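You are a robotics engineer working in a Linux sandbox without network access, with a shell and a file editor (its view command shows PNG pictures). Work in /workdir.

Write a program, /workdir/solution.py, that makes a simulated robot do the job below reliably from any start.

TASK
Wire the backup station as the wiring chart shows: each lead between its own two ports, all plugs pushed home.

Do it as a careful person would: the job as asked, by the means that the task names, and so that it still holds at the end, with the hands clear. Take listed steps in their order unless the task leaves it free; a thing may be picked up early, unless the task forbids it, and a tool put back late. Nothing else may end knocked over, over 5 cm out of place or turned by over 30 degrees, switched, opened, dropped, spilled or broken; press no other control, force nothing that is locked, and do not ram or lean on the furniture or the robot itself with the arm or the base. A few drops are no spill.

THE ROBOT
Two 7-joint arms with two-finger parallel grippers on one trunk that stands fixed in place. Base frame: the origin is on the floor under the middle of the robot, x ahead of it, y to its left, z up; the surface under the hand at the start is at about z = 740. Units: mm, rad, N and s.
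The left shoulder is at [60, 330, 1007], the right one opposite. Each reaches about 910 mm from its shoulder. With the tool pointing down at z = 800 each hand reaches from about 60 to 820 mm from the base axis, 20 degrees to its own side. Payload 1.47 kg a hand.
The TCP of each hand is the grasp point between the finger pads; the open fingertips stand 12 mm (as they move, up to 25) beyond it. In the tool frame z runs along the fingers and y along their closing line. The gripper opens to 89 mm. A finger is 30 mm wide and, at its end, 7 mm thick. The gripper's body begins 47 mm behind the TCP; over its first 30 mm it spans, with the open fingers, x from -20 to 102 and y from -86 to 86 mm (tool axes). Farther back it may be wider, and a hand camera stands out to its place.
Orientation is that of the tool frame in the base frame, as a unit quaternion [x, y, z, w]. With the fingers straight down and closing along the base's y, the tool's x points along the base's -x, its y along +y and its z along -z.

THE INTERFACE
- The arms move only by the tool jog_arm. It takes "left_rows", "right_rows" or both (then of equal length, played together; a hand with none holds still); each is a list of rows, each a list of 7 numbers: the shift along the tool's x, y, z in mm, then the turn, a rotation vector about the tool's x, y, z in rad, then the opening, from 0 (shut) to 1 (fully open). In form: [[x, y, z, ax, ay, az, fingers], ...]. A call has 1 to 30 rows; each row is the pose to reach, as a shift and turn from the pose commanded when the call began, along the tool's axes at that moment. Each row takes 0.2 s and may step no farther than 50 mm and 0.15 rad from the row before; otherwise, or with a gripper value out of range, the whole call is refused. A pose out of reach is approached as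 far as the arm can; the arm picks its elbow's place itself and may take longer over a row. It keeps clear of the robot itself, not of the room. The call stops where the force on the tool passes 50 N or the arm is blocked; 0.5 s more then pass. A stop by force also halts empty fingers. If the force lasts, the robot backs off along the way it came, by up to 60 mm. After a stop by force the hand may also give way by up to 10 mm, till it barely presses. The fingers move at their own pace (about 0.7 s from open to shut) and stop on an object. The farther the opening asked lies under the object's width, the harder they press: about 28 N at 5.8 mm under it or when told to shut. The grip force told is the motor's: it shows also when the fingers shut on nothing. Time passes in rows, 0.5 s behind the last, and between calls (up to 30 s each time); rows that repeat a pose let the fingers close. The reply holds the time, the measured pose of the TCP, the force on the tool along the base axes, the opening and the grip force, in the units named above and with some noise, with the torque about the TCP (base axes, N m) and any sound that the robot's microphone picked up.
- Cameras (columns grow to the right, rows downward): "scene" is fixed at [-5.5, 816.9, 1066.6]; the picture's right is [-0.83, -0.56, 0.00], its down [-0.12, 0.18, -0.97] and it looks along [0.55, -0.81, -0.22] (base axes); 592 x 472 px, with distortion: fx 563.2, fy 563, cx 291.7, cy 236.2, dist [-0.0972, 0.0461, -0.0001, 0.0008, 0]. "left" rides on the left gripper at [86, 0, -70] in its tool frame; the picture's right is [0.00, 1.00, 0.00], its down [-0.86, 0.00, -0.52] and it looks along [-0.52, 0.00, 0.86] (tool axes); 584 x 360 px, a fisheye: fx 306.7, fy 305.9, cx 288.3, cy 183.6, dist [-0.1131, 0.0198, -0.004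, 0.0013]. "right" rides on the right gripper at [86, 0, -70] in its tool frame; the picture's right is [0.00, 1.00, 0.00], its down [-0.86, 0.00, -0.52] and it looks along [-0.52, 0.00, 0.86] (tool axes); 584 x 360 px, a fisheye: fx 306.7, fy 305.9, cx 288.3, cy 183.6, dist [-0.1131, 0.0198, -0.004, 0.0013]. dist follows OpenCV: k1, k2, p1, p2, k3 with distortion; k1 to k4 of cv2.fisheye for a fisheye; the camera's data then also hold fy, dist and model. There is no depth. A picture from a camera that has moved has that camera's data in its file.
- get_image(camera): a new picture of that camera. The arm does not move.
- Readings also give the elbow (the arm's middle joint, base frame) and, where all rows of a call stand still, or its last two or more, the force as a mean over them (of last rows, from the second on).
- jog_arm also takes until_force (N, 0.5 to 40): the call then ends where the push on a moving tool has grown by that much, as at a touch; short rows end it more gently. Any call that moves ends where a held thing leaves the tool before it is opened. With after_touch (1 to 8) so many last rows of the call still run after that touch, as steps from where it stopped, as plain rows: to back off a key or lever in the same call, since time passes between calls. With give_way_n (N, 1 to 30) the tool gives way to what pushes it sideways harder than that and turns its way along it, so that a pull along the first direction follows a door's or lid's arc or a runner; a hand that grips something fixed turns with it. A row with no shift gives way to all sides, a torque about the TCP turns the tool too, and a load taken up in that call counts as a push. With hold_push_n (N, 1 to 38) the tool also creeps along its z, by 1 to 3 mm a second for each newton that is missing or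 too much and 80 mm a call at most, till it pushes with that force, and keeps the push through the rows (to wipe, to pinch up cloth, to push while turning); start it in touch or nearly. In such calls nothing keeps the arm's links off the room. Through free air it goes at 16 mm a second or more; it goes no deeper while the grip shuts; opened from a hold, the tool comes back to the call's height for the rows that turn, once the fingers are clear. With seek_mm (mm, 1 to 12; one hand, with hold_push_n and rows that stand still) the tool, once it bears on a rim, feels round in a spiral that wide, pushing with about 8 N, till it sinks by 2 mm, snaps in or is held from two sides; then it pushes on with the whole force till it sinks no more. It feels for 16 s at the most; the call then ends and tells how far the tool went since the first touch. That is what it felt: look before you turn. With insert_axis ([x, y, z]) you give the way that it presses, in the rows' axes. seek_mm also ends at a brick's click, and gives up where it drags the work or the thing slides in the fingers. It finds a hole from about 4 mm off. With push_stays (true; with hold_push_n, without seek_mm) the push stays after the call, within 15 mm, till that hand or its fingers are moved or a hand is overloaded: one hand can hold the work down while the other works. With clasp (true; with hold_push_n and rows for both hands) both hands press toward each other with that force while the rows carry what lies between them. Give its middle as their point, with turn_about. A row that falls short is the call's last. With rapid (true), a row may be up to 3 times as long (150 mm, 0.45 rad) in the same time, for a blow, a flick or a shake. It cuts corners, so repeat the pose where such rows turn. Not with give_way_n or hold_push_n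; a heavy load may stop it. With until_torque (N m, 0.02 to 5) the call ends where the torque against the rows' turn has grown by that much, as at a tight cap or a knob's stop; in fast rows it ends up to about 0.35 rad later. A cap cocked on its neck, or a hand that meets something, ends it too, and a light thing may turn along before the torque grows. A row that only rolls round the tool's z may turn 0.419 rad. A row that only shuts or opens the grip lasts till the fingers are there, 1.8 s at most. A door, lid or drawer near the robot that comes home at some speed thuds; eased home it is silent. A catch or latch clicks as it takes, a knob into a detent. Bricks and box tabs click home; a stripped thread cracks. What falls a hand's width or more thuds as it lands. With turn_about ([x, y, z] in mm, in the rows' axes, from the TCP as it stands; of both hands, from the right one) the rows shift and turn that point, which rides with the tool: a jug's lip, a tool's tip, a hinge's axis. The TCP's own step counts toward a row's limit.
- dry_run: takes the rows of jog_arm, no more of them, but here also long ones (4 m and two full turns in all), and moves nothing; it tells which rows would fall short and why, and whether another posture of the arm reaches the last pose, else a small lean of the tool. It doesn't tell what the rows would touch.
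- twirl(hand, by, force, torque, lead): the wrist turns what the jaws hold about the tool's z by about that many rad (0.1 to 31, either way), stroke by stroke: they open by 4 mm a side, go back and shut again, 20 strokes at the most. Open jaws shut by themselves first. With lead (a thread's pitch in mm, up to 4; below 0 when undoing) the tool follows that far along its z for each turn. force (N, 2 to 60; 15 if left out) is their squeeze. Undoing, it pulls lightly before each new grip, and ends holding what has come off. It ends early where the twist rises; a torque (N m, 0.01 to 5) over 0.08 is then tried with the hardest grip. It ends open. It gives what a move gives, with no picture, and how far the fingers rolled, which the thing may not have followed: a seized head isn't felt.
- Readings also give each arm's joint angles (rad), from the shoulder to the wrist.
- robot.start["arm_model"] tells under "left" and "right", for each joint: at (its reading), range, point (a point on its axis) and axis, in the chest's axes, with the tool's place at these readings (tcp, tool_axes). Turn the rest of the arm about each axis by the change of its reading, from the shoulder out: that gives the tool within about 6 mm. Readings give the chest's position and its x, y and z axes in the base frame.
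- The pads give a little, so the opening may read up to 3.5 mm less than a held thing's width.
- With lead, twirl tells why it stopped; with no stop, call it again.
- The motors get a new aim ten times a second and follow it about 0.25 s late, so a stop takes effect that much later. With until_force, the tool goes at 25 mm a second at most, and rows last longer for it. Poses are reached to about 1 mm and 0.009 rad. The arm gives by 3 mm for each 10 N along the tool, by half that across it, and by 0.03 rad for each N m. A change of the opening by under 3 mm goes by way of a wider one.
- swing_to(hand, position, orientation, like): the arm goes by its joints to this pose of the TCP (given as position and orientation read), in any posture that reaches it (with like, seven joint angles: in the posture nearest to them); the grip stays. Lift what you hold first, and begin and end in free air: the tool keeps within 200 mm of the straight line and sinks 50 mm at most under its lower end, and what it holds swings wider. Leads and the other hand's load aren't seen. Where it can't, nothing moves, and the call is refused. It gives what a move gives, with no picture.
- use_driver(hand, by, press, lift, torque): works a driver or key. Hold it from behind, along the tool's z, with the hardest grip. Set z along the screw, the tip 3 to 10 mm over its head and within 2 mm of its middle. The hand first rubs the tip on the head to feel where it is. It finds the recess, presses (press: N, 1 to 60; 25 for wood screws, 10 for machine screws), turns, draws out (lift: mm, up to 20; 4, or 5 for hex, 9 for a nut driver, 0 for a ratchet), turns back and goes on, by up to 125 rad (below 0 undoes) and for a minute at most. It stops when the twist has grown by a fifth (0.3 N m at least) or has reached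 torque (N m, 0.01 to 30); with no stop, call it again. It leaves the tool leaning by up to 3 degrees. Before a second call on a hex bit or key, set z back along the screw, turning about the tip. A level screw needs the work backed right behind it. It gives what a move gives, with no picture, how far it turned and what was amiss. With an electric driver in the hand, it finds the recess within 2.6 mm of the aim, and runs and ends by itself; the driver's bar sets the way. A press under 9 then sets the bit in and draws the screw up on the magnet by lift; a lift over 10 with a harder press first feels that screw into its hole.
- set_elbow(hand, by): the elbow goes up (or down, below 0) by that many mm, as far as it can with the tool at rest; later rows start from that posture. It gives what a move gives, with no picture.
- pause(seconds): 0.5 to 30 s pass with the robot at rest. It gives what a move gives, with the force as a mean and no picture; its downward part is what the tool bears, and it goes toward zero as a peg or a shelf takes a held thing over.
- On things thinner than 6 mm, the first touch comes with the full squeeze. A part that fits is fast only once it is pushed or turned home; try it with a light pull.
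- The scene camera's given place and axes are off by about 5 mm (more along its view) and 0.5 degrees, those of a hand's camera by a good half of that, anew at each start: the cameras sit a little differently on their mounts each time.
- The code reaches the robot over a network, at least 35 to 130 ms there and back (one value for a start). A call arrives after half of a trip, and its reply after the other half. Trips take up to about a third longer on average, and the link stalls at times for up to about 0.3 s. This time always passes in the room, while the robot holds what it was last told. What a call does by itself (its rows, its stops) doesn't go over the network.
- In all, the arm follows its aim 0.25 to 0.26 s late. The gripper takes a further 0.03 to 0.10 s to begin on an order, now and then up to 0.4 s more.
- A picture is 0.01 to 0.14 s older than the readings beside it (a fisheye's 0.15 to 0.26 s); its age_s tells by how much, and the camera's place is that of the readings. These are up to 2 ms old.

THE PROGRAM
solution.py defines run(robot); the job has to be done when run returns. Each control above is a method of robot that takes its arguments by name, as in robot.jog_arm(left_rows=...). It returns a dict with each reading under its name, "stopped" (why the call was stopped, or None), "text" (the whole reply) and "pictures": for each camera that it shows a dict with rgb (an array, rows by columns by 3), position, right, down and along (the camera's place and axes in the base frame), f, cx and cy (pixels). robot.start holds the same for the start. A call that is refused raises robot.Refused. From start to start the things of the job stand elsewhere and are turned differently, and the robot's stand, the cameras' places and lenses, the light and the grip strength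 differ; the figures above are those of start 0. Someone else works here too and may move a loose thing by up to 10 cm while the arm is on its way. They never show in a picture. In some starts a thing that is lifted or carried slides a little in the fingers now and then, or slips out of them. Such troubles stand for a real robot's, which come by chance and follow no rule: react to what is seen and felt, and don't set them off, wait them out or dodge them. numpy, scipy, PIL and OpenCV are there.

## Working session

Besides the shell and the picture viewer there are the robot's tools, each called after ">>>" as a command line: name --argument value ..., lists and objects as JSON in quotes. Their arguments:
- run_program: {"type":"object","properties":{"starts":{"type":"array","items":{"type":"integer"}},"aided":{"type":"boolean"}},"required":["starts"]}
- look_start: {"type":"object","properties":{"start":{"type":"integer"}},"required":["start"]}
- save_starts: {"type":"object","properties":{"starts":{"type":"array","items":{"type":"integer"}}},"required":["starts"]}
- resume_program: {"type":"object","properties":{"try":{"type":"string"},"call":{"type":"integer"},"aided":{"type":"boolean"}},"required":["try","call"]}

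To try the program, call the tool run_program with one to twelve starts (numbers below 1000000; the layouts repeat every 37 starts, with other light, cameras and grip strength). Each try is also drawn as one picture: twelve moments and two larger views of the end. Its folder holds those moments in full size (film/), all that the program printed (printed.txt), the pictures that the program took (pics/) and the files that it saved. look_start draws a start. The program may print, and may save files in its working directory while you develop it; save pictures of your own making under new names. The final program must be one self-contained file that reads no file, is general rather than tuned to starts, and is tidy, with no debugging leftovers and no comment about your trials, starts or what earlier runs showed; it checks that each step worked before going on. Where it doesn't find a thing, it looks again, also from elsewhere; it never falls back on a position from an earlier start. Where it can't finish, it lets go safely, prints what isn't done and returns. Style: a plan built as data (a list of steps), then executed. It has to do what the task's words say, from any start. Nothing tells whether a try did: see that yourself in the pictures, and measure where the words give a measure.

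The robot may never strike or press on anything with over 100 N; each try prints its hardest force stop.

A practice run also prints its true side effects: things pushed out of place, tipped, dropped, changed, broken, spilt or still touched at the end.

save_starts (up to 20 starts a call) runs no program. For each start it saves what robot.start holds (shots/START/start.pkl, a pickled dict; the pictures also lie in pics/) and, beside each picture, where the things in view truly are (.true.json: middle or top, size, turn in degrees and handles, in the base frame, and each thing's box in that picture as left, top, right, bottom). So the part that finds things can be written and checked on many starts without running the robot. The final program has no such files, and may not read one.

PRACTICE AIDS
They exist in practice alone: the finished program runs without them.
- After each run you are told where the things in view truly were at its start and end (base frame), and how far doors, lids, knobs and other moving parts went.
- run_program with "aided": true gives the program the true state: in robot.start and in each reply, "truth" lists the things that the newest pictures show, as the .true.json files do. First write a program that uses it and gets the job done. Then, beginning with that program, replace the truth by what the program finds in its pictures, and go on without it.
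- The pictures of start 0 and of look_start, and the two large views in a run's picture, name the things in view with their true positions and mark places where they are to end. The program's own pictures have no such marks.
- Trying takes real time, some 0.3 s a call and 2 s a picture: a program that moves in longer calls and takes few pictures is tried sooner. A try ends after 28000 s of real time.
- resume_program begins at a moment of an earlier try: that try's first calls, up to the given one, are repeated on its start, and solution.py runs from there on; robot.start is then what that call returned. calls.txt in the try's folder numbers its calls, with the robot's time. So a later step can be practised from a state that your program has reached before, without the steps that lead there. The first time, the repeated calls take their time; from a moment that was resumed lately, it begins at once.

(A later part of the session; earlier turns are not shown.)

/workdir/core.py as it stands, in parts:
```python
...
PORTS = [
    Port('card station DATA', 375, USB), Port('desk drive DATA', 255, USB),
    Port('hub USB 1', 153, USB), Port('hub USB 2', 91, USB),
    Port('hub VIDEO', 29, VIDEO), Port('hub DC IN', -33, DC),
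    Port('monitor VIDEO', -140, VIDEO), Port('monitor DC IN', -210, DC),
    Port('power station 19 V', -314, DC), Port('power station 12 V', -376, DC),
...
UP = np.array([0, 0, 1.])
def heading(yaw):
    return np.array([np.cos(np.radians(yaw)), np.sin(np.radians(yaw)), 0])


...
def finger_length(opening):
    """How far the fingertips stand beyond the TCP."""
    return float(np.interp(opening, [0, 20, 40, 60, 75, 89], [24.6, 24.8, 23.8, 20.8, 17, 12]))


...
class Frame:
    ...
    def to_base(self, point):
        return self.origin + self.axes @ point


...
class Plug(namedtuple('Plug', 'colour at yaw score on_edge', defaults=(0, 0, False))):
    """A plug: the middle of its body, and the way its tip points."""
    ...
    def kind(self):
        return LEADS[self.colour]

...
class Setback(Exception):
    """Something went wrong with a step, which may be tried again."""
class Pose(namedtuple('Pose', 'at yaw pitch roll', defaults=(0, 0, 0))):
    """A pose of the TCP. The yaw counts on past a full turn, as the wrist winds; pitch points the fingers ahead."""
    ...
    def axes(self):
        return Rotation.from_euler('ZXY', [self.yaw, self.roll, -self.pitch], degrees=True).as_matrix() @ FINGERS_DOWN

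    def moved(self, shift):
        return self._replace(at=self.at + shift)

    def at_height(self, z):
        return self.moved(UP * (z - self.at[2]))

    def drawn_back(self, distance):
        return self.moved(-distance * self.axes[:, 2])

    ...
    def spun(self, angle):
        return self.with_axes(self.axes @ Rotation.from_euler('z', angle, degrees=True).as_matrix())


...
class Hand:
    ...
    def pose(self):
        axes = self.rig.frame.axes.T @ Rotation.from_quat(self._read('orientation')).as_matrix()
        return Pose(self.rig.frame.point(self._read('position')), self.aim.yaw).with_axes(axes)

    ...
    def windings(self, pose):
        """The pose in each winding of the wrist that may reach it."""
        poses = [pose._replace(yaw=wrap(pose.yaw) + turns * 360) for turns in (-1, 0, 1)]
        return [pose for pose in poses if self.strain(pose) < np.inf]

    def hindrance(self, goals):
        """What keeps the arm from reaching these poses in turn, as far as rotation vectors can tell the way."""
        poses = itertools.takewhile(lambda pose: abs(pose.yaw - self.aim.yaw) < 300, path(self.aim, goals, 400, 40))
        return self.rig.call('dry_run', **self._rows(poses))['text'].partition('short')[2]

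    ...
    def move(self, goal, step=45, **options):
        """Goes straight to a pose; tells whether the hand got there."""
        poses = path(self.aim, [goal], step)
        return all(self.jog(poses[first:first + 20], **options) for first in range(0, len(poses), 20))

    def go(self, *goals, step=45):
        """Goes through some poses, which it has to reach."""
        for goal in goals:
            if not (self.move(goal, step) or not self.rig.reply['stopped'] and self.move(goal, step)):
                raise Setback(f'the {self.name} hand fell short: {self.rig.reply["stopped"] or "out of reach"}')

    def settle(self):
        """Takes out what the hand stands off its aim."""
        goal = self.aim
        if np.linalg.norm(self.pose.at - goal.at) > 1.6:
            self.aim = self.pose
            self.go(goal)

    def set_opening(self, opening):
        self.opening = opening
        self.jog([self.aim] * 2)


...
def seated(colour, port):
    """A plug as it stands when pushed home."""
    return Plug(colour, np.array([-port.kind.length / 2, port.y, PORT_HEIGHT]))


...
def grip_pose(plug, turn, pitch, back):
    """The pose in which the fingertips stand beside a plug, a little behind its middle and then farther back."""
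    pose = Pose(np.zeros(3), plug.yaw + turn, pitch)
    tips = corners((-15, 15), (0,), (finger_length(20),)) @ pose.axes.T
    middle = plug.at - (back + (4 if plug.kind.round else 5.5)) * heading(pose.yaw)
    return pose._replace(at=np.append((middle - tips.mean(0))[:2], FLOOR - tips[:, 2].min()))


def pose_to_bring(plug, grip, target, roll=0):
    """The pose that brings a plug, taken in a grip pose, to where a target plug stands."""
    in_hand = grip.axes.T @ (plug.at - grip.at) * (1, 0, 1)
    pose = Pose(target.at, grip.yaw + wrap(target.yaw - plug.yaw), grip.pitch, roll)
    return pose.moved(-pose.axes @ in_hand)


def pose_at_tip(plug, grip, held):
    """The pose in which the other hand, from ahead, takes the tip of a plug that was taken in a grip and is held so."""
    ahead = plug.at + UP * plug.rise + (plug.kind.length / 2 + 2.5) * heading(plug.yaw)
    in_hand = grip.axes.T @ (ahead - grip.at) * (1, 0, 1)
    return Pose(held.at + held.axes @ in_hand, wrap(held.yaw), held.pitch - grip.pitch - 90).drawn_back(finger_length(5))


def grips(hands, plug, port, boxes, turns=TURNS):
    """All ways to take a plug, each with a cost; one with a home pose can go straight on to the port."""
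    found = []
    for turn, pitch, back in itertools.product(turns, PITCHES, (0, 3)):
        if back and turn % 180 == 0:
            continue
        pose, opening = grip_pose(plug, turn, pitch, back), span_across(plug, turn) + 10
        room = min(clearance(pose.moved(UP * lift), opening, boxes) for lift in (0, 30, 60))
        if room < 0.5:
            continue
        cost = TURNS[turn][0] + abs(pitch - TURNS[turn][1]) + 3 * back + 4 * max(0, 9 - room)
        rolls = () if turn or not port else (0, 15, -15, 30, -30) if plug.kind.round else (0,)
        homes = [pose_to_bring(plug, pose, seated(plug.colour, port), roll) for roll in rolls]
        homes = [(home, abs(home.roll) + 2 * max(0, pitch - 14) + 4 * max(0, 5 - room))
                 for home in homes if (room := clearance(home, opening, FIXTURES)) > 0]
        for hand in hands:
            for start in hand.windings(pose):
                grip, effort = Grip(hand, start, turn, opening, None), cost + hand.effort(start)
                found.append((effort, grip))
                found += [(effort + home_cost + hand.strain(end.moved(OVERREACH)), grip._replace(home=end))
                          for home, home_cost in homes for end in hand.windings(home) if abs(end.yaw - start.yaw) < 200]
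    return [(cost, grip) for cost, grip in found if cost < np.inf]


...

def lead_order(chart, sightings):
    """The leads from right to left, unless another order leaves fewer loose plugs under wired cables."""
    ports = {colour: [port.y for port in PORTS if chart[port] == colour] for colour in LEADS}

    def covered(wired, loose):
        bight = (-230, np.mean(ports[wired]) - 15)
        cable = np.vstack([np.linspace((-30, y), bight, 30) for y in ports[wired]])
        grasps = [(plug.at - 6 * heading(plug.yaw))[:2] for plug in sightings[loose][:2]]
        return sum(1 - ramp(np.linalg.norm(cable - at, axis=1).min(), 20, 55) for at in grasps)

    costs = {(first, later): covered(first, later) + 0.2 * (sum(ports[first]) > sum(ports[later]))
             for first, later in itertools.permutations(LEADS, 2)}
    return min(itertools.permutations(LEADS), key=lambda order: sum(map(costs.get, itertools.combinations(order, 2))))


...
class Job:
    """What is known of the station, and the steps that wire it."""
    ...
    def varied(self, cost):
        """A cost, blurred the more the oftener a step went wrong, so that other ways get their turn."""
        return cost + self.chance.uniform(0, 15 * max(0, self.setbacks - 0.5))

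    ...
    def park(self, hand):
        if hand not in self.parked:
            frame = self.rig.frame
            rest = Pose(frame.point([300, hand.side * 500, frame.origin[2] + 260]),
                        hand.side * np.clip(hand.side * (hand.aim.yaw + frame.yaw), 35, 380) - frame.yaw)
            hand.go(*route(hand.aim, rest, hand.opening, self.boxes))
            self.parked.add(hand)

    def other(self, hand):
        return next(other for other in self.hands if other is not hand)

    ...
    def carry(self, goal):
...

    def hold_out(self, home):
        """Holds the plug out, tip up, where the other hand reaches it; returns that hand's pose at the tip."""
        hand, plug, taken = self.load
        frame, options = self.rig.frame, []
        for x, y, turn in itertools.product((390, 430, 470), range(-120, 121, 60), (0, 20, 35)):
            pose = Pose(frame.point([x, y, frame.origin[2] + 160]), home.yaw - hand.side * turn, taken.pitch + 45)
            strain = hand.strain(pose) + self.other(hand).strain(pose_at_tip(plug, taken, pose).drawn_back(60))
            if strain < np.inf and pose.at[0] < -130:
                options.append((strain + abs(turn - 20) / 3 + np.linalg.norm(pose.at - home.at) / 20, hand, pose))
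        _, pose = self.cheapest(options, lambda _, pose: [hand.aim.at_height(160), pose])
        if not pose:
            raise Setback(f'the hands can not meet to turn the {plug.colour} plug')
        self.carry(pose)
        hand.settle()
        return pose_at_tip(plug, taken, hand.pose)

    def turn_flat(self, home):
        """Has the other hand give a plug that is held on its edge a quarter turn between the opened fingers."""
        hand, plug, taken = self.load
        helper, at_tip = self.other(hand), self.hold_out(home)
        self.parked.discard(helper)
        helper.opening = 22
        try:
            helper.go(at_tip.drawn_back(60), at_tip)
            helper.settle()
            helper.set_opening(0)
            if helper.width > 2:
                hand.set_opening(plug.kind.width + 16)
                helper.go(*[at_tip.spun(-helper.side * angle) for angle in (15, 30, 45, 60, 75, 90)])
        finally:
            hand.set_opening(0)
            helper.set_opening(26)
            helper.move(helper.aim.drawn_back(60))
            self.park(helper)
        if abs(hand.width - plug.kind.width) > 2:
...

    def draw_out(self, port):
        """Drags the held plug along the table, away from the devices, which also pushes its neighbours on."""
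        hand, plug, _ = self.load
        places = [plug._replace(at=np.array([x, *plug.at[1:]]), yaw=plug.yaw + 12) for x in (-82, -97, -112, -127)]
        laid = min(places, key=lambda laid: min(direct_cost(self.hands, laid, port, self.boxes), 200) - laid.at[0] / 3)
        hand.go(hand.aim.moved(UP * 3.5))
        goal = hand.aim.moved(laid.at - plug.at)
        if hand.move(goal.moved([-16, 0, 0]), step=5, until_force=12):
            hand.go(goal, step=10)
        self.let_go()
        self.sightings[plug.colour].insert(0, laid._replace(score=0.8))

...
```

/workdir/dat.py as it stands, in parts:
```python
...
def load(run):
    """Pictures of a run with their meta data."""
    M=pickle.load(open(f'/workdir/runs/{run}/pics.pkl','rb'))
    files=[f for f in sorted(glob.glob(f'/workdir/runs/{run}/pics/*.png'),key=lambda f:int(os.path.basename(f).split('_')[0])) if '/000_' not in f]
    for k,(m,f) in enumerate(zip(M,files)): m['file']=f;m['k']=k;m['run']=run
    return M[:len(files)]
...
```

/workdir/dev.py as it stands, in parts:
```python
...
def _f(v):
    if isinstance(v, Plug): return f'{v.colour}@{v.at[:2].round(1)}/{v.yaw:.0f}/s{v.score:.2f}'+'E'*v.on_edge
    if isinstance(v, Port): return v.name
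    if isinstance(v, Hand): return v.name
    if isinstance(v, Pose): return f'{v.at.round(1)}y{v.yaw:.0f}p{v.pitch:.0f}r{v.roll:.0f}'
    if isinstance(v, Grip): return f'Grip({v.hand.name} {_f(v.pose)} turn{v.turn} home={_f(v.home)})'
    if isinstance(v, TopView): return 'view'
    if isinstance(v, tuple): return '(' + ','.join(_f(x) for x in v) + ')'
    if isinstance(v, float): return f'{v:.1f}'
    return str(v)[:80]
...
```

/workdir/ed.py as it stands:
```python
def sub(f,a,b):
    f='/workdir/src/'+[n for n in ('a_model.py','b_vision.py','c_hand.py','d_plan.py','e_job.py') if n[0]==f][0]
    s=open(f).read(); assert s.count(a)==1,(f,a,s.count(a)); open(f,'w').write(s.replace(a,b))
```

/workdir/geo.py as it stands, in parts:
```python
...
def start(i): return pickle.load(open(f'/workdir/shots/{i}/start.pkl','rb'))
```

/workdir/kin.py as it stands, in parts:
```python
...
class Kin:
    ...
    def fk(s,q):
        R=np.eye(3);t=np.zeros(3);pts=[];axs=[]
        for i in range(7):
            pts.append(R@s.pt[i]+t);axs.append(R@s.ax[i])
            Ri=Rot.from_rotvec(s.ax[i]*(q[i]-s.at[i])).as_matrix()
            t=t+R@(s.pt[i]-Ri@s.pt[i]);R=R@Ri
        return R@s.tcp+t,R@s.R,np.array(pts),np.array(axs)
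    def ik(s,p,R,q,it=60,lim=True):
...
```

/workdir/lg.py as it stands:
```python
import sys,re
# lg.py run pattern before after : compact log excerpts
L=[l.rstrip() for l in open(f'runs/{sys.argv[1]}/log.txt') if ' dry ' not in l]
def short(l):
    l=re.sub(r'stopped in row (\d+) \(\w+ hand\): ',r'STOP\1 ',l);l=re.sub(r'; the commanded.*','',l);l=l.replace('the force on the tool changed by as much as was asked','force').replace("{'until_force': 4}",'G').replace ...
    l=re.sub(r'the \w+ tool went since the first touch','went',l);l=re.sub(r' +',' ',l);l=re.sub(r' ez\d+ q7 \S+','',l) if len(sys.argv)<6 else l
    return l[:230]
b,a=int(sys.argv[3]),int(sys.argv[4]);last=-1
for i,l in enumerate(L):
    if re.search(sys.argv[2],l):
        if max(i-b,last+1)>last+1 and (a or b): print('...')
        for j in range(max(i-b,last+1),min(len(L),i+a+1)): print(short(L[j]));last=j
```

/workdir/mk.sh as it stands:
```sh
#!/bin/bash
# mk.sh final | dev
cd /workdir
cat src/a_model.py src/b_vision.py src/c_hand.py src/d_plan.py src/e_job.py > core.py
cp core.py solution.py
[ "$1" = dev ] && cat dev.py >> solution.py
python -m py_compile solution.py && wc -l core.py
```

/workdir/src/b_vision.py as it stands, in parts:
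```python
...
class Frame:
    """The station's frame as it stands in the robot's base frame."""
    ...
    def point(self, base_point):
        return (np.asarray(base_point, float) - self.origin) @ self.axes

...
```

```bash
cd /workdir && python lg.py 012_start12 '^feel_table' 0 16 x; python lg.py 012_start12 '^turn_flat' 0 75 x | cut -c1-170 | tail -n +2
```

```text
...
feel_table
touch_table [[-189. -20. 0.]
 [-205. -20. 0.]
 [-189. 0. 0.]
 ...
 [-141. -480
 #16 t44.7 l [-188.9 -19.9 95.3]y0p-0r0 F[ 0. 1. -0.] w88.7 ez1300 q7 0.0,0.0,0.0,2.4,-0.0,0.7,-2.3
 #17 t46.0 l [-188.9 -20. 59.8]y0p-0r-0 F[0. 0. 0.] w29.7 ez1293 q7 0.0,0.1,0.0,2.4,0.0,0.6,-2.3
 #18 t47.8 l [-188.7 -20. 31.8]y0p-0r-0 F[-0. -1. 1.] w29.7 ez1280 q7 0.0,0.2,0.0,2.4,-0.0,0.5,-2.3 G
 #19 t49.9 l [-188.6 -20.4 24.9]y0p-0r-0 F[ 1. -0. 0.] w29.7 ez1279 q7 0.0,0.2,0.0,2.4,-0.0,0.5,-2.3 G STOP8 force
 #20 t50.9 l [-189.5 -19.5 95.1]y0p0r-0 F[-0. 1. -1.] w29.7 ez1300 q7 0.0,0.0,0.0,2.4,0.0,0.7,-2.3
 -> touch_table [-188.58215073 -20.44699371 0.6 ]
touch_table [[-189. 20. 0.]
 [-205. 20. 0.]
 [-189. 40. 0.]
 ...
 [-141. -480
turn_flat [-24. 153. 57.9]y0p8r0
hold_out [-24. 153. 57.9]y0p8r0
 #39 t82.0 l [-167.7 321.4 79.6]y58p8r0 F[-0. 0. 1.] w17.3 ez1300 q7 -0.6,-0.4,-0.3,2.9,-0.4,0.6,-1.9
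 #40 t82.9 l [-168. 321.4 94.3]y58p8r0 F[-1. 0. -0.] w17.3 ez1295 q7 -0.6,-0.4,-0.2,2.9,-0.4,0.6,-1.9
 #41 t87.8 l [-431. -82.2 136.4]y-6p39r0 F[ 1. -0. -1.] w17.3 ez1293 q7 -0.1,-0.2,1.1,2.5,-0.6,0.9,-1.0 heard: thud
 #42 t90.3 l [-549.9 -263.1 157.6]y-35p53r0 F[-1. 0. -1.] w17.3 ez1239 q7 0.4,0.6,1.0,2.0,-1.5,1.4,-0.9
 #43 t91.3 l [-552.8 -260.1 159.4]y-35p54r-0 F[ 1. -0. -2.] w17.3 ez1240 q7 0.4,0.6,1.0,2.0,-1.5,1.4,-0.9
 -> hold_out [-510.7 -289.4 180.1]y-35p-45r0
 #44 t94.7 r [-476. -312.8 221.4]y-35p-45r-0 F[-0. 1. -0.] w21.4 ez1150 q7 3.1,-1.0,-2.1,1.0,-0.3,2.2,-2.5
 #45 t95.7 r [-511.9 -289.4 179.9]y-35p-45r-0 F[1. 0. 0.] w21.4 ez1171 q7 2.9,-0.9,-2.1,1.4,-0.3,1.9,-2.5
 #46 t96.9 r [-511.6 -289.4 179.8]y-35p-45r-0 F[0. 1. 1.] w16.7 ez1171 q7 2.9,-0.9,-2.1,1.4,-0.3,1.9,-2.5
 #47 t98.1 l [-552.7 -260.5 159.6]y-35p53r-0 F[ 0. 0. -0.] w33.1 ez1240 q7 0.4,0.6,1.0,2.0,-1.5,1.4,-0.9
 #48 t99.2 r [-510.9 -290.3 179.8]y-46p-44r-11 F[ 1. 1. -0.] w16.7 ez1178 q7 2.9,-0.9,-2.1,1.4,-0.3,1.9,-2.2
 #49 t100.6 r [-510.6 -289.6 180.2]y-57p-41r-21 F[1. 0. 1.] w16.7 ez1185 q7 2.9,-0.8,-2.2,1.4,-0.2,1.9,-2.0
 #50 t102.0 r [-510.7 -289.7 179.9]y-70p-35r-30 F[ 0. -1. 1.] w16.7 ez1182 q7 2.9,-0.8,-2.2,1.4,-0.3,1.9,-1.7
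 #51 t103.4 r [-510.7 -289.3 179.7]y-85p-26r-38 F[-0. 0. 0.] w16.7 ez1184 q7 2.9,-0.8,-2.1,1.4,-0.3,1.9,-1.5
 #52 t105.0 r [-510.7 -290.2 180.1]y-104p-15r-43 F[-1. -0. -1.] w16.7 ez1183 q7 2.9,-0.8,-2.1,1.4,-0.3,1.9,-1.2
 #53 t106.6 r [-511.1 -290.9 179.3]y-125p0r-45 F[-0. 0. -0.] w16.7 ez1181 q7 2.9,-0.8,-2.1,1.4,-0.3,1.9,-0.9
 #54 t107.8 l [-553. -260.7 159.8]y-35p53r-0 F[-1. -0. -0.] w11.3 ez1240 q7 0.4,0.6,1.0,2.0,-1.5,1.4,-0.9
 #55 t109.0 r [-510.8 -289.9 179.8]y-125p0r-45 F[-1. 0. -0.] w25.7 ez1181 q7 2.9,-0.8,-2.1,1.4,-0.3,1.9,-0.9
 #56 t110.1 r [-475.9 -315. 222.4]y-125p-0r-45 F[-1. -0. -0.] w25.7 ez1153 q7 3.1,-1.0,-2.2,1.0,-0.3,2.2,-0.9
 #57 t113.0 r [-885.6 -466.5 260.5]y-125p-0r0 F[0. 0. 0.] w25.7 ez1265 q7 2.0,0.7,-2.8,2.5,0.2,1.3,-2.6
 !! turn_flat the yellow plug was not turned flat
turn_flat [-24. 153. 57.9]y0p8r0
hold_out [-24. 153. 57.9]y0p8r0
 #59 t114.0 l [-552.4 -260.4 159.3]y-35p53r-0 F[ 1. -0. -0.] w11.0 ez1240 q7 0.4,0.6,1.0,2.0,-1.5,1.4,-0.9
 #60 t114.8 l [-552.4 -260.4 159.3]y-35p53r-0 F[-1. -0. 0.] w11.0 ez1240 q7 0.4,0.6,1.0,2.0,-1.5,1.4,-0.9
 -> hold_out [-510.3 -289.8 179.8]y-35p-45r0
 #61 t119.5 r [-476.4 -315.9 222.3]y-35p-45r0 F[-0. -0. 0.] w21.4 ez1146 q7 3.0,-1.0,-2.1,1.0,-0.3,2.2,-2.5
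 #62 t120.5 r [-510.7 -290.7 179.8]y-35p-45r0 F[1. 0. 0.] w21.4 ez1171 q7 2.8,-0.9,-2.0,1.4,-0.3,1.9,-2.4
 #63 t122.4 r [-510.2 -290.6 179. ]y-35p-45r0 F[0. 3. 1.] w10.5 ez1166 q7 2.8,-0.9,-2.0,1.4,-0.3,1.9,-2.4
 #64 t123.6 l [-553.1 -260.2 159.6]y-35p53r-0 F[-0. -0. 0.] w32.8 ez1237 q7 0.4,0.6,1.0,2.0,-1.5,1.4,-0.9
 #65 t124.8 r [-510.1 -290.2 179.6]y-46p-44r-11 F[ 0. 1. -0.] w10.5 ez1176 q7 2.9,-0.9,-2.1,1.4,-0.3,1.9,-2.2
 #66 t126.2 r [-509.7 -290.1 179.8]y-57p-41r-21 F[ 0. 0. -0.] w10.5 ez1182 q7 2.9,-0.8,-2.2,1.4,-0.3,1.9,-2.0
 #67 t127.6 r [-510.2 -290.1 179.4]y-70p-35r-30 F[ 0. -0. 0.] w10.5 ez1183 q7 2.9,-0.8,-2.2,1.4,-0.2,1.9,-1.7
 #68 t129.0 r [-510.2 -290.7 180.3]y-86p-26r-38 F[ 1. 0. -0.] w10.5 ez1184 q7 2.9,-0.8,-2.2,1.4,-0.2,1.9,-1.5
 #69 t130.6 r [-510.2 -291.4 179.9]y-105p-14r-43 F[-0. 0. 1.] w4.4 ez1180 q7 2.9,-0.8,-2.2,1.4,-0.2,1.9,-1.2
 #70 t132.2 r [-510.2 -291. 179.9]y-125p-0r-45 F[ 1. -0. 0.] w4.4 ez1180 q7 2.9,-0.8,-2.2,1.4,-0.2,1.9,-0.9
 #71 t133.5 l [-553.4 -260.4 159.6]y-35p53r-0 F[-0. -1. 0.] w17.2 ez1237 q7 0.4,0.6,1.0,2.0,-1.5,1.4,-0.9
 #72 t134.9 r [-510.2 -290.9 180.2]y-125p-0r-45 F[0. 0. 0.] w26.0 ez1182 q7 2.9,-0.8,-2.2,1.4,-0.2,1.9,-0.9
 #73 t135.9 r [-475.4 -315.2 223.1]y-125p-0r-45 F[ 0. 0. -0.] w26.0 ez1150 q7 3.1,-1.0,-2.1,1.0,-0.3,2.2,-0.9
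 #74 t139.4 r [-884.7 -466. 259.2]y-125p0r-0 F[1. 0. 0.] w26.0 ez1142 q7 0.7,-1.2,-0.8,2.4,-0.8,1.7,-1.5
insert hub USB 1 Grip(left [-167.7 321.4 27.4]y58p8r0 turn0 home=[-24. 153. 57.9]y0p8r0)
 #75 t140.2 l [-553. -260.4 159.2]y-35p53r-0 F[ 1. -0. -0.] w17.2 ez1237 q7 0.4,0.6,1.0,2.0,-1.5,1.4,-0.9
 #76 t144.9 l [-179.1 59.2 108.7]y-8p19r0 F[-0. -0. -0.] w17.2 ez1305 q7 -0.2,-0.3,0.1,2.8,-0.4,0.4,-2.2
 #77 t146.7 l [-66.7 155. 94.6]y0p8r-0 F[-0. -1. 0.] w17.2 ez1301 q7 -0.2,-0.0,-0.2,2.5,-0.1,0.5,-2.7
 #78 t147.7 l [-67.5 155. 58.4]y0p9r-0 F[-1. -0. -0.] w17.2 ez1297 q7 -0.2,0.1,-0.2,2.5,-0.1,0.4,-2.7
 #79 PIC 4 ['insert', 'run']
 #80 t148.9 l [-43. 156.5 58.1]y0p8r-0 F[-1. -0. 0.] w17.2 ez1288 q7 -0.3,0.2,-0.2,2.5,-0.0,0.4,-2.8
 #81 t149.7 l [-42.3 154.8 58.3]y-0p8r-0 F[-1. -0. 0.] w17.2 ez1290 q7 -0.3,0.2,-0.2,2.5,-0.0,0.4,-2.8
 #82 t156.4 l [-20.2 152. 60. ]y0p4r1 F[-1. -1. -0.] w17.0 ez1278 q7 -0.3,0.2,-0.2,2.3,0.0,0.5,-2.8 {seek5} went: [9.4, 5.4, 3.5] heard: snap STOP5 sank
 #83 t157.6 l [-20.2 152. 60. ]y0p4r1 F[1. 0. 0.] w28.0 ez1278 q7 -0.3,0.2,-0.2,2.3,0.0,0.5,-2.8
 #84 t158.4 l [-23.8 152.1 96.7]y0p4r1 F[-0. 0. -0.] w28.0 ez1290 q7 -0.3,0.1,-0.2,2.3,-0.0,0.6,-2.8
free_shoulder left
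 #85 t159.2 l [-23.2 151.5 133.4]y0p4r1 F[0. 0. 0.] w28.0 ez1296 q7 -0.3,0.1,-0.2,2.3,-0.0,0.8,-2.8
 #86 t160.8 l [-198.2 150.6 260.6]y0p4r1 F[ 0. -1. -1.] w28.0 ez1275 q7 -0.2,-0.7,-0.1,2.5,-0.1,1.2,-2.6
 #87 t165.7 l [-198.5 150.6 260.9]y0p4r1 F[-1. -0. 0.] w28.0 ez1270 q7 2.7,0.7,-3.0,2.5,0.0,1.2,-2.7 {'hand': 'left', 'position': [349.8, 421.6, 1001.3], 'orientation': [
free_shoulder left
 #88 t166.4 l [-199.7 150.7 259.7]y0p4r1 F[-0. 0. 0.] w28.0 ez1271 q7 2.7,0.7,-3.0,2.5,0.1,1.2,-2.7
 #89 t171.2 l [-199.9 150.7 260.2]y0p4r1 F[ 0. -1. 0.] w28.0 ez1270 q7 -0.5,-0.7,0.2,2.5,0.1,1.2,-2.7 {'hand': 'left', 'position': [348.7, 420.6, 1000.4], 'orientation': 
withdraw
 #90 t172.4 l [-179.2 241.8 259.7]y1p0r0 F[0. 0. 0.] w28.0 ez1271 q7 -0.5,-0.6,-0.1,2.5,-0.0,1.3,-2.9
```

View /workdir/runs/012_start12/film.png

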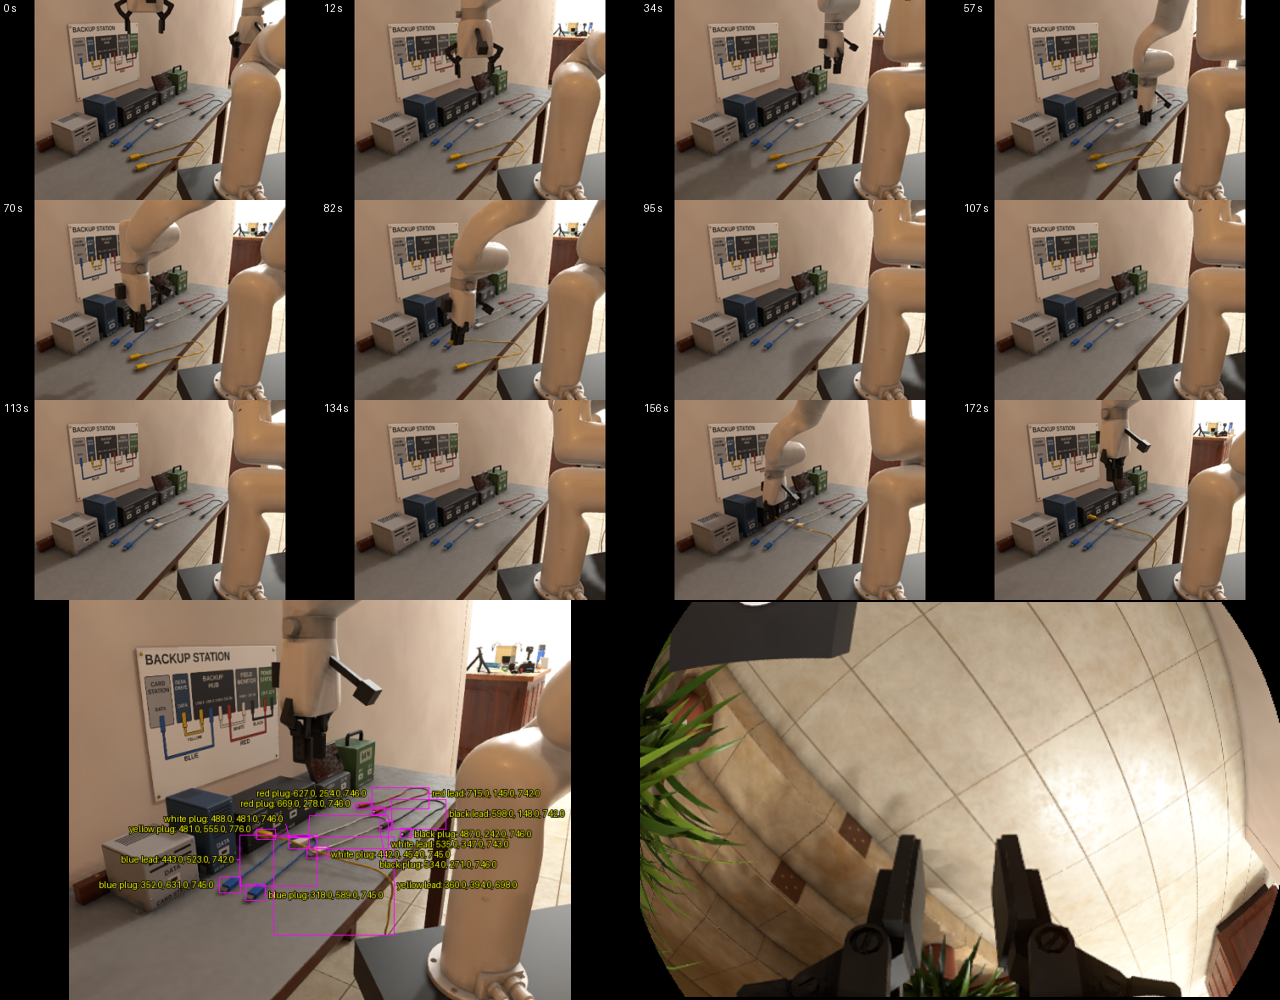

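```bash
cd /workdir && cat t2.py; python - <<'E'
import pickle,numpy as np
L=pickle.load(open('lay.pkl','rb'))
print(type(L)); x=L[0] if not isinstance(L,dict) else list(L.items())[0]; print(str(x)[:600])
E
```

```text
import core as C, numpy as np, pickle, time
from geo import start
class Rb:
    Refused=Exception
    def __init__(s,i): s.start=start(i)
L=pickle.load(open('lay.pkl','rb'))
CH={'red':(8,5),'black':(9,7),'white':(6,4),'yellow':(2,1),'blue':(3,0)}
chart={C.PORTS[k]:c for c,ks in CH.items() for k in ks}
J=C.Job(Rb(0))
for i in range(37):
    J.rig.frame=C.Frame((*L[i]['o'],740),L[i]['yaw']);out=[];t=time.time()
    for h in J.hands: h.aim=C.Pose(np.zeros(3))
    S={col:sorted([C.Plug(c,np.r_[p[:2],5.5]-1.7*C.heading(y),y) for c,p,y in L[i]['plugs'] if c==col],key=lambda p:-p.at[0]) for col in CH}
    for col,ports in CH.items():
        for p,k in zip(S[col],ports):
            port=C.PORTS[k]
            det=50+min(C.direct_cost(J.hands,p._replace(at=np.array([-150,port.y,5.5]),yaw=0),port,C.FIXTURES),100)
            g=sorted([(c+det*(not g.home),g) for c,g in C.grips(J.hands,p,port,C.FIXTURES)],key=lambda o:o[0])
            if not g: out.append('NONE');continue
            c,g=g[0]
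            out.append(g.hand.name[0]+(f"{g.pose.pitch}{'w' if abs(g.pose.yaw)>180 else ''}{'r%d'%g.home.roll if g.home.roll else ''}" if g.home else f'[{g.turn}]')+(f'*{c-det*(not g.home):.0f}' if c-det*(not g.home)>30 else ''))
    print(i,''.join(c[0] if c!='black' else 'k' for c in C.lead_order(chart,S)),' '.join(out))
print(time.time()-t)
<class 'dict'>
(0, {'o': array([5.46860544e+02, 3.53473592e-01]), 'yaw': np.float64(0.22934947428094107), 'plugs': [('blue', array([-136.5175709 ,  394.87961094,    5.        ]), np.float64(97.77065052571908)), ('blue', array([-83.48997527, 401.66740155,   5.        ]), np.float64(97.77065052571908)), ('yellow', array([-153.1338882 ,  240.94489102,    5.        ]), np.float64(97.77065052571908)), ('yellow', array([-100.10228967,  248.73267361,    5.        ]), np.float64(97.77065052571908)), ('white', array([-134.90201043,   99.82939839,    5.        ]), np.float64(104.77065052571908)), ('white', array([-81.
```

```bash
cd /workdir && python - <<'E'
import pickle,numpy as np, core as C
L=pickle.load(open('lay.pkl','rb'))
for i in range(37):
    F=C.Frame((*L[i]['o'],740),L[i]['yaw'])
    print(i,L[i]['o'].round(),round(L[i]['yaw']),F.point([60,330,0])[:2].round(),F.point([60,-330,0])[:2].round(),end=' || ' if i%2==0 else '\n')
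E
```

```text
0 [547.   0.] 0 [-486.  332.] [-488. -328.] || 1 [596.  -1.] 0 [-535.  332.] [-537. -328.]
2 [545.  99.] 0 [-485.  231.] [-486. -429.] || 3 [696. 100.] 0 [-636.  230.] [-636. -430.]
4 [597.  -0.] 0 [-537.  329.] [-536. -331.] || 5 [596.  48.] 0 [-535.  283.] [-537. -377.]
6 [697.  -3.] 0 [-636.  336.] [-639. -324.] || 7 [689. -45.] 0 [-626.  379.] [-631. -281.]
8 [597.  -2.] 0 [-537.  332.] [-538. -328.] || 9 [548.  99.] -1 [-490.  227.] [-484. -433.]
10 [544. 100.] 0 [-484.  232.] [-486. -428.] || 11 [545.   1.] 0 [-483.  332.] [-487. -328.]
12 [597. 461.] 45 [-472.  289.] [-940. -175.] || 13 [684. -86.] 0 [-621.  421.] [-626. -239.]
14 [ 644. -101.] 0 [-581.  434.] [-585. -226.] || 15 [547.  50.] 0 [-487.  279.] [-486. -381.]
16 [594.  52.] 0 [-533.  281.] [-536. -379.] || 17 [647.  98.] 0 [-587.  234.] [-588. -426.]
18 [549.  96.] 0 [-489.  234.] [-489. -426.] || 19 [697. -53.] 0 [-636.  384.] [-638. -276.]
20 [646.  99.] 0 [-586.  230.] [-586. -430.] || 21 [696. -51.] 0 [-637.  380.] [-636. -280.]
22 [602. -67.] 0 [-545.  392.] [-540. -268.] || 23 [646.  46.] 0 [-586.  284.] [-585. -376.]
24 [ 696. -101.] 0 [-637.  430.] [-636. -230.] || 25 [643. -50.] 0 [-584.  380.] [-583. -280.]
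26 [545. -53.] 0 [-485.  382.] [-484. -278.] || 27 [648. 109.] 0 [-590.  218.] [-586. -442.]
28 [644. 100.] 0 [-583.  233.] [-586. -427.] || 29 [693. -53.] 0 [-635.  379.] [-631. -281.]
30 [592. -51.] 0 [-530.  384.] [-534. -276.] || 31 [652.   0.] 1 [-589.  337.] [-596. -323.]
32 [607. -64.] 0 [-548.  393.] [-547. -267.] || 33 [594.  48.] 0 [-534.  281.] [-534. -379.]
34 [647.  -0.] 0 [-586.  332.] [-588. -328.] || 35 [647.  49.] 0 [-588.  280.] [-586. -380.]
36 [ 696. -100.] 0 [-635.  432.] [-636. -228.] || 
```

```bash
cd /workdir && python - <<'E'
from ed import sub
s=open('src/d_plan.py').read()
a=s.index('def pose_at_tip');b=s.index('def grips(hands')
s=s[:a]+s[b:]
a=s.index('def lead_order')
s=s[:a]+'''def meetings(hand, helper, plug, taken, home):
    """Ways to hold a plug out over the table, tip up: a cost, that pose, and the helper's poses that turn the tip."""
    ahead = plug.at + UP * plug.rise + (plug.kind.length / 2 + 2.5) * heading(plug.yaw)
    tip = taken.axes.T @ (ahead - taken.at) * (1, 0, 1)
    found = []
    for x, aside, turn, slope in itertools.product((-230, -190, -150), range(0, 361, 40), range(-25, 151, 25), (45, 25)):
        held = Pose(np.array([x, home.at[1] - hand.side * aside, 160]), home.yaw - hand.side * turn, taken.pitch + slope)
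        at_tip = Pose(held.at + held.axes @ tip, held.yaw, slope - 90).drawn_back(finger_length(5))
        for first in helper.windings(at_tip):
            poses = [first.spun(-helper.side * angle) for angle in range(0, 91, 15)]
            strain = hand.strain(held) + sum(helper.strain(pose.drawn_back(50)) for pose in poses[::6])
            if strain < np.inf:
                found.append((strain + (aside - x) / 15 + abs(turn - 25) / 8 - slope / 3, held, poses))
    return found


'''+s[a:]
open('src/d_plan.py','w').write(s)
s=open('src/e_job.py').read()
a=s.index('    def hold_out');b=s.index('    def draw_out')
s=s[:a]+'''    def hold_out(self, home):
        """Holds the plug out where the other hand reaches it; returns that hand's poses for turning its tip."""
        hand, plug, taken = self.load
        helper = self.other(hand)
        for _, held, poses in sorted(meetings(hand, helper, plug, taken, home), key=lambda way: self.varied(way[0]))[:24]:
            if not (hand.hindrance([hand.aim.at_height(160), held]) or helper.hindrance([poses[0].drawn_back(70), *poses])):
                self.carry(held)
                hand.settle()
                return [pose.moved(hand.pose.at - held.at) for pose in poses]
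        raise Setback(f'the hands can not meet to turn the {plug.colour} plug')

    def turn_flat(self, home):
        """Has the other hand give a plug that is held on its edge a quarter turn between the opened fingers."""
        hand, plug, taken = self.load
        helper, (at_tip, *turning) = self.other(hand), self.hold_out(home)
        self.parked.discard(helper)
        helper.opening = 22
        try:
            helper.go(at_tip.drawn_back(70), at_tip)
            helper.settle()
            helper.set_opening(0)
            if helper.width > 2:
                hand.set_opening(plug.kind.width + 16)
                helper.go(*turning)
        finally:
            hand.set_opening(0)
            helper.set_opening(plug.kind.width + 10)
            helper.move(helper.aim.drawn_back(70))
            self.park(helper)
        if abs(hand.width - plug.kind.width) > 2:
            raise Setback(f'the {plug.colour} plug was not turned flat')
        self.load = hand, plug._replace(at=plug.at + UP * plug.rise, on_edge=False), taken

'''+s[b:]
open('src/e_job.py','w').write(s)
E
./mk.sh dev; cat > t14.py <<'E'
import core as C, numpy as np, pickle, time
from geo import start
from kin import Kin
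np.set_printoptions(precision=0,suppress=True,linewidth=170)
class Rb:
    Refused=Exception
    def __init__(s,i): s.start=start(i)
L=pickle.load(open('lay.pkl','rb'));J=C.Job(Rb(0));st=start(0);rg=np.random.default_rng(0)
K={h:Kin(st,h) for h in('left','right')}
def best(h,P):
    k=K[h.name];S=[];F=J.rig.frame
    for i in range(12):
        q0=np.array([rg.uniform(-1,2),rg.uniform(-1,1),rg.uniform(-1.5,1.5),2,rg.uniform(-1,1),rg.uniform(-.5,1.5),rg.choice([-2.5,-1,0.5])])
        q,ok=k.ik(F.to_base(P.at),F.axes@P.axes,q0,30)
        if ok and k.fk(q)[2][3][2]>1100 and abs(q[4])<2 and q[6]<2: S.append(q)
    if not len(S): return ' -- '
    S=np.array(S);m=np.minimum(S-k.rng[:,0],k.rng[:,1]-S)[:,3:].min(1)
    return f'{m.max():.1f}'
for i in (0,2,3,12,14,21,24,26):
    J.rig.frame=C.Frame((*L[i]['o'],740),L[i]['yaw'])
    for k,col in ((0,'blue'),(1,'yellow'),(3,'blue'),(4,'white'),(6,'white')):
        plug=C.Plug(col,np.array([-150,C.PORTS[k].y,5.5]),0,1,True);taken=C.grip_pose(plug,0,8,0)
        home=C.pose_to_bring(plug,taken,C.seated(col,C.PORTS[k]))
        for h in J.hands:
            if h.strain(home)>20: continue
            t=time.time();M=sorted(C.meetings(h,J.other(h),plug,taken,home),key=lambda w:w[0])
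            if not M: print(i,k,h.name,'NONE');continue
            c,held,P=M[0]
            print(i,C.PORTS[k].y,h.name[0],len(M),round(c),held.at,held.yaw,held.pitch,round(P[0].yaw),best(h,held),best(J.other(h),P[0].drawn_back(70)),best(J.other(h),P[-1]))
print(time.time()-t)
E
python t14.py
```

```text
1260 core.py
0 375 l 100 11 [-230.  215.  160.] -25 53 -25  --  1.2 1.4
0 255 l 176 3 [-230.  215.  160.] -25 53 -25  --  1.2 1.4
0 91 l 262 -5 [-150.   91.  160.] -25 53 -25 0.2 1.1 1.4
0 91 r 278 -5 [-150.   91.  160.] 25 53 25 0.9 1.2 1.4
0 29 l 280 -5 [-150.   29.  160.] -25 53 -25 0.3 1.2 1.6
0 29 r 286 -5 [-150.   29.  160.] 25 53 25 0.5 1.2 1.5
0 -140 l 246 -5 [-150. -140.  160.] -25 53 -25 1.0 1.2 1.4
0 -140 r 233 -2 [-190. -140.  160.] 25 53 25 0.0 1.2 1.5
2 375 l 48 19 [-230.  135.  160.] -25 53 -25  --  1.0 1.3
2 255 l 111 11 [-230.  135.  160.] -25 53 -25  --  1.1 1.3
2 91 l 209 0 [-230.   91.  160.] -25 53 -25  --  1.3 1.5
2 91 r 213 -5 [-150.   91.  160.] 25 53 25 1.1 1.1 1.4
2 29 l 244 -2 [-190.   29.  160.] -25 53 -25  --  1.2 1.5
2 29 r 258 -5 [-150.   29.  160.] 25 53 25 0.9 0.8 1.4
2 -140 l 291 -5 [-150. -140.  160.] -25 53 -25 0.5 1.3 1.5
2 -140 r 281 -5 [-150. -140.  160.] 25 53 25 0.3 1.1 1.6
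3 375 l 15 31 [-230.   15.  160.] -50 53 -50 0.5 1.4 1.6
3 255 l 37 20 [-190.  -25.  160.] -50 53 -50 0.6 1.3 1.5
3 91 l 88 9 [-190.  -29.  160.] -50 53 -50 0.6 1.0 1.5
3 29 l 102 6 [-190.  -11.  160.] -50 53 -50 0.6 1.2 1.4
3 -140 l 121 -2 [-150. -140.  160.] -50 53 -50 0.7 1.1 1.4
3 -140 r 121 1 [-190. -140.  160.] 50 53 50 0.7 1.3 1.5
12 0 left NONE
12 1 left NONE
12 3 left NONE
12 4 left NONE
12 6 left NONE
14 375 l 96 11 [-150.  175.  160.] -50 53 -50 0.6 1.3 1.5
14 255 l 141 3 [-150.  175.  160.] -50 53 -50 0.6 1.3 1.5
14 91 l 177 -2 [-150.   91.  160.] -50 53 -50 0.7 1.4 1.6
14 91 r 177 -2 [-150.   91.  160.] 50 53 50 0.7 1.4 1.6
14 29 l 169 -2 [-190.   29.  160.] -25 53 -25 0.7 1.0 1.4
14 29 r 167 -2 [-150.   29.  160.] 50 53 50 0.6 1.4 1.5
14 -140 r 107 10 [-150.   20.  160.] 50 53 50 0.6 1.3 1.5
21 375 l 44 19 [-190.  135.  160.] -50 53 -50 0.6 1.1 1.4
21 255 l 83 11 [-190.  135.  160.] -50 53 -50 0.2 1.2 1.4
21 91 l 119 1 [-190.   91.  160.] -50 53 -50 0.7 1.3 1.5
21 91 r 118 -2 [-150.   91.  160.] 50 53 50 0.7 1.1 1.4
21 29 l 122 -2 [-150.   29.  160.] -50 53 -50 0.9 1.1 1.4
21 29 r 121 1 [-190.   29.  160.] 50 53 50 0.7 1.3 1.6
21 -140 r 88 9 [-190.  -20.  160.] 50 53 50 0.6 1.3 1.5
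24 375 l 63 15 [-190.  175.  160.] -50 53 -50 0.6 1.3 1.5
24 255 l 94 7 [-190.  175.  160.] -50 53 -50 0.6 1.3 1.5
24 91 l 122 -2 [-150.   91.  160.] -50 53 -50 0.8 1.1 1.3
24 91 r 119 1 [-190.   91.  160.] 50 53 50 0.4 1.3 1.6
24 29 l 111 -2 [-150.   29.  160.] -50 53 -50 1.0 1.1 1.4
24 29 r 114 1 [-190.   29.  160.] 50 53 50  --  1.3 1.5
24 -140 r 75 13 [-190.   20.  160.] 50 53 50 0.7 1.2 1.4
26 375 l 130 8 [-230.  255.  160.] -25 53 -25  --  1.2 1.5
26 255 l 204 0 [-230.  255.  160.] -25 53 -25  --  1.2 1.5
26 255 r 207 -5 [-150.  255.  160.] 25 53 25 1.2 1.0 1.4
26 91 l 282 -5 [-150.   91.  160.] -25 53 -25 0.4 1.3 1.6
26 91 r 289 -5 [-150.   91.  160.] 25 53 25 0.5 1.3 1.5
26 29 l 287 -5 [-150.   29.  160.] -25 53 -25 0.4 1.3 1.5
26 29 r 280 -5 [-150.   29.  160.] 25 53 25 0.4 1.3 1.6
26 -140 l 212 -5 [-150. -140.  160.] -25 53 -25 1.1 1.1 1.4
26 -140 r 209 0 [-230. -140.  160.] 25 53 25  --  1.3 1.5
2.321286201477051
```

```bash
cd /workdir && python - <<'E'
s=open('src/d_plan.py').read()
a=s.index('    for x, aside, turn, slope');b=s.index('def lead_order')
s=s[:a]+'''    for x, aside, turn, slope in itertools.product((-230, -190, -150), range(0, 361, 40), range(-225, 226, 25), (45, 25)):
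        at = np.array([x, home.at[1] - hand.side * aside, 160])
        held = Pose(at, home.yaw - hand.side * turn, taken.pitch + slope)
        cramp = max(0, 450 - np.linalg.norm((at - hand.rig.frame.point(hand.shoulder))[:2]))
        cost = hand.strain(held) + cramp / 4 + (aside - x) / 15 + abs(turn - 25) / 8 - slope / 3
        at_tip = Pose(at + held.axes @ tip, held.yaw, slope - 90).drawn_back(finger_length(5))
        for first in helper.windings(at_tip) if cost < np.inf else ():
            poses = [first.spun(-helper.side * angle) for angle in range(0, 91, 15)]
            found.append((cost + sum(helper.strain(pose.drawn_back(50)) for pose in poses[::6]), held, poses))
    return [way for way in found if way[0] < np.inf]


'''+s[b:]
open('src/d_plan.py','w').write(s)
E
./mk.sh dev; python t14.py | grep -v "^2[146]\|^14\|^3"
```

```text
1261 core.py
0 375 l 327 19 [-150.   15.  160.] -25 53 -25 0.4 1.1 1.6
0 255 l 454 11 [-150.   15.  160.] -25 53 -25 0.4 1.3 1.6
0 91 l 521 0 [-150.   11.  160.] -25 53 -25 0.2 1.2 1.6
0 91 r 410 -5 [-150.   91.  160.] 25 53 25 0.9 1.2 1.4
0 29 l 504 -5 [-150.   29.  160.] -25 53 -25 0.3 1.2 1.6
0 29 r 471 -5 [-150.   29.  160.] 25 53 25 0.5 1.2 1.5
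0 -140 l 339 -5 [-150. -140.  160.] -25 53 -25 1.0 1.2 1.4
0 -140 r 512 3 [-150.  -20.  160.] 25 53 25 0.4 1.3 1.6
2 375 l 229 32 [-150.   15.  160.] -25 53 -25 0.1 1.0 1.4
2 255 l 351 17 [-150.  -65.  160.] -25 53 -25 0.3 1.3 1.6
2 91 l 496 6 [-150.  -69.  160.] -25 53 -25 0.3 1.3 1.6
2 91 r 271 -5 [-150.   91.  160.] 25 53 25 1.1 1.1 1.4
2 29 l 518 3 [-150.  -91.  160.] -25 53 -25 0.4 1.3 1.6
2 29 r 361 -5 [-150.   29.  160.] 25 53 25 0.9 0.8 1.4
2 -140 l 466 -5 [-150. -140.  160.] -25 53 -25 0.5 1.3 1.5
2 -140 r 512 -3 [-150. -140.  160.] 25 53 25 0.3 1.1 1.6
12 375 l 184 48 [-150.   15.  160.] 150 53 -210 1.1 1.4  -- 
12 255 l 239 36 [-150.  -25.  160.] 150 53 -210 1.0 1.5  -- 
12 91 l 235 25 [-150.  -29.  160.] 150 53 -210 1.0 1.5  -- 
12 29 l 212 22 [-150.  -11.  160.] 150 53 -210 1.1 1.4  -- 
12 -140 l 104 23 [-190. -140.  160.] 175 53 -185 1.2 1.2 1.4
```

```bash
cd /workdir && python - <<'E'
from ed import sub
sub('d','(plug.kind.length / 2 + 2.5) * heading','(plug.kind.length / 2 + 4) * heading')
E
sed -i 's/if isinstance(v, float)/if isinstance(v, list): return "list"\n    if isinstance(v, np.ndarray): return str(v.round(1)) if v.ndim == 1 else "array"\n    if isinstance(v, float)/' dev.py; ./mk.sh dev; python t2.py | grep -c NONE; python -m pyflakes core.py 2>&1 | head
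```

```text
1261 core.py
0
python3.13: No module named pyflakes
```

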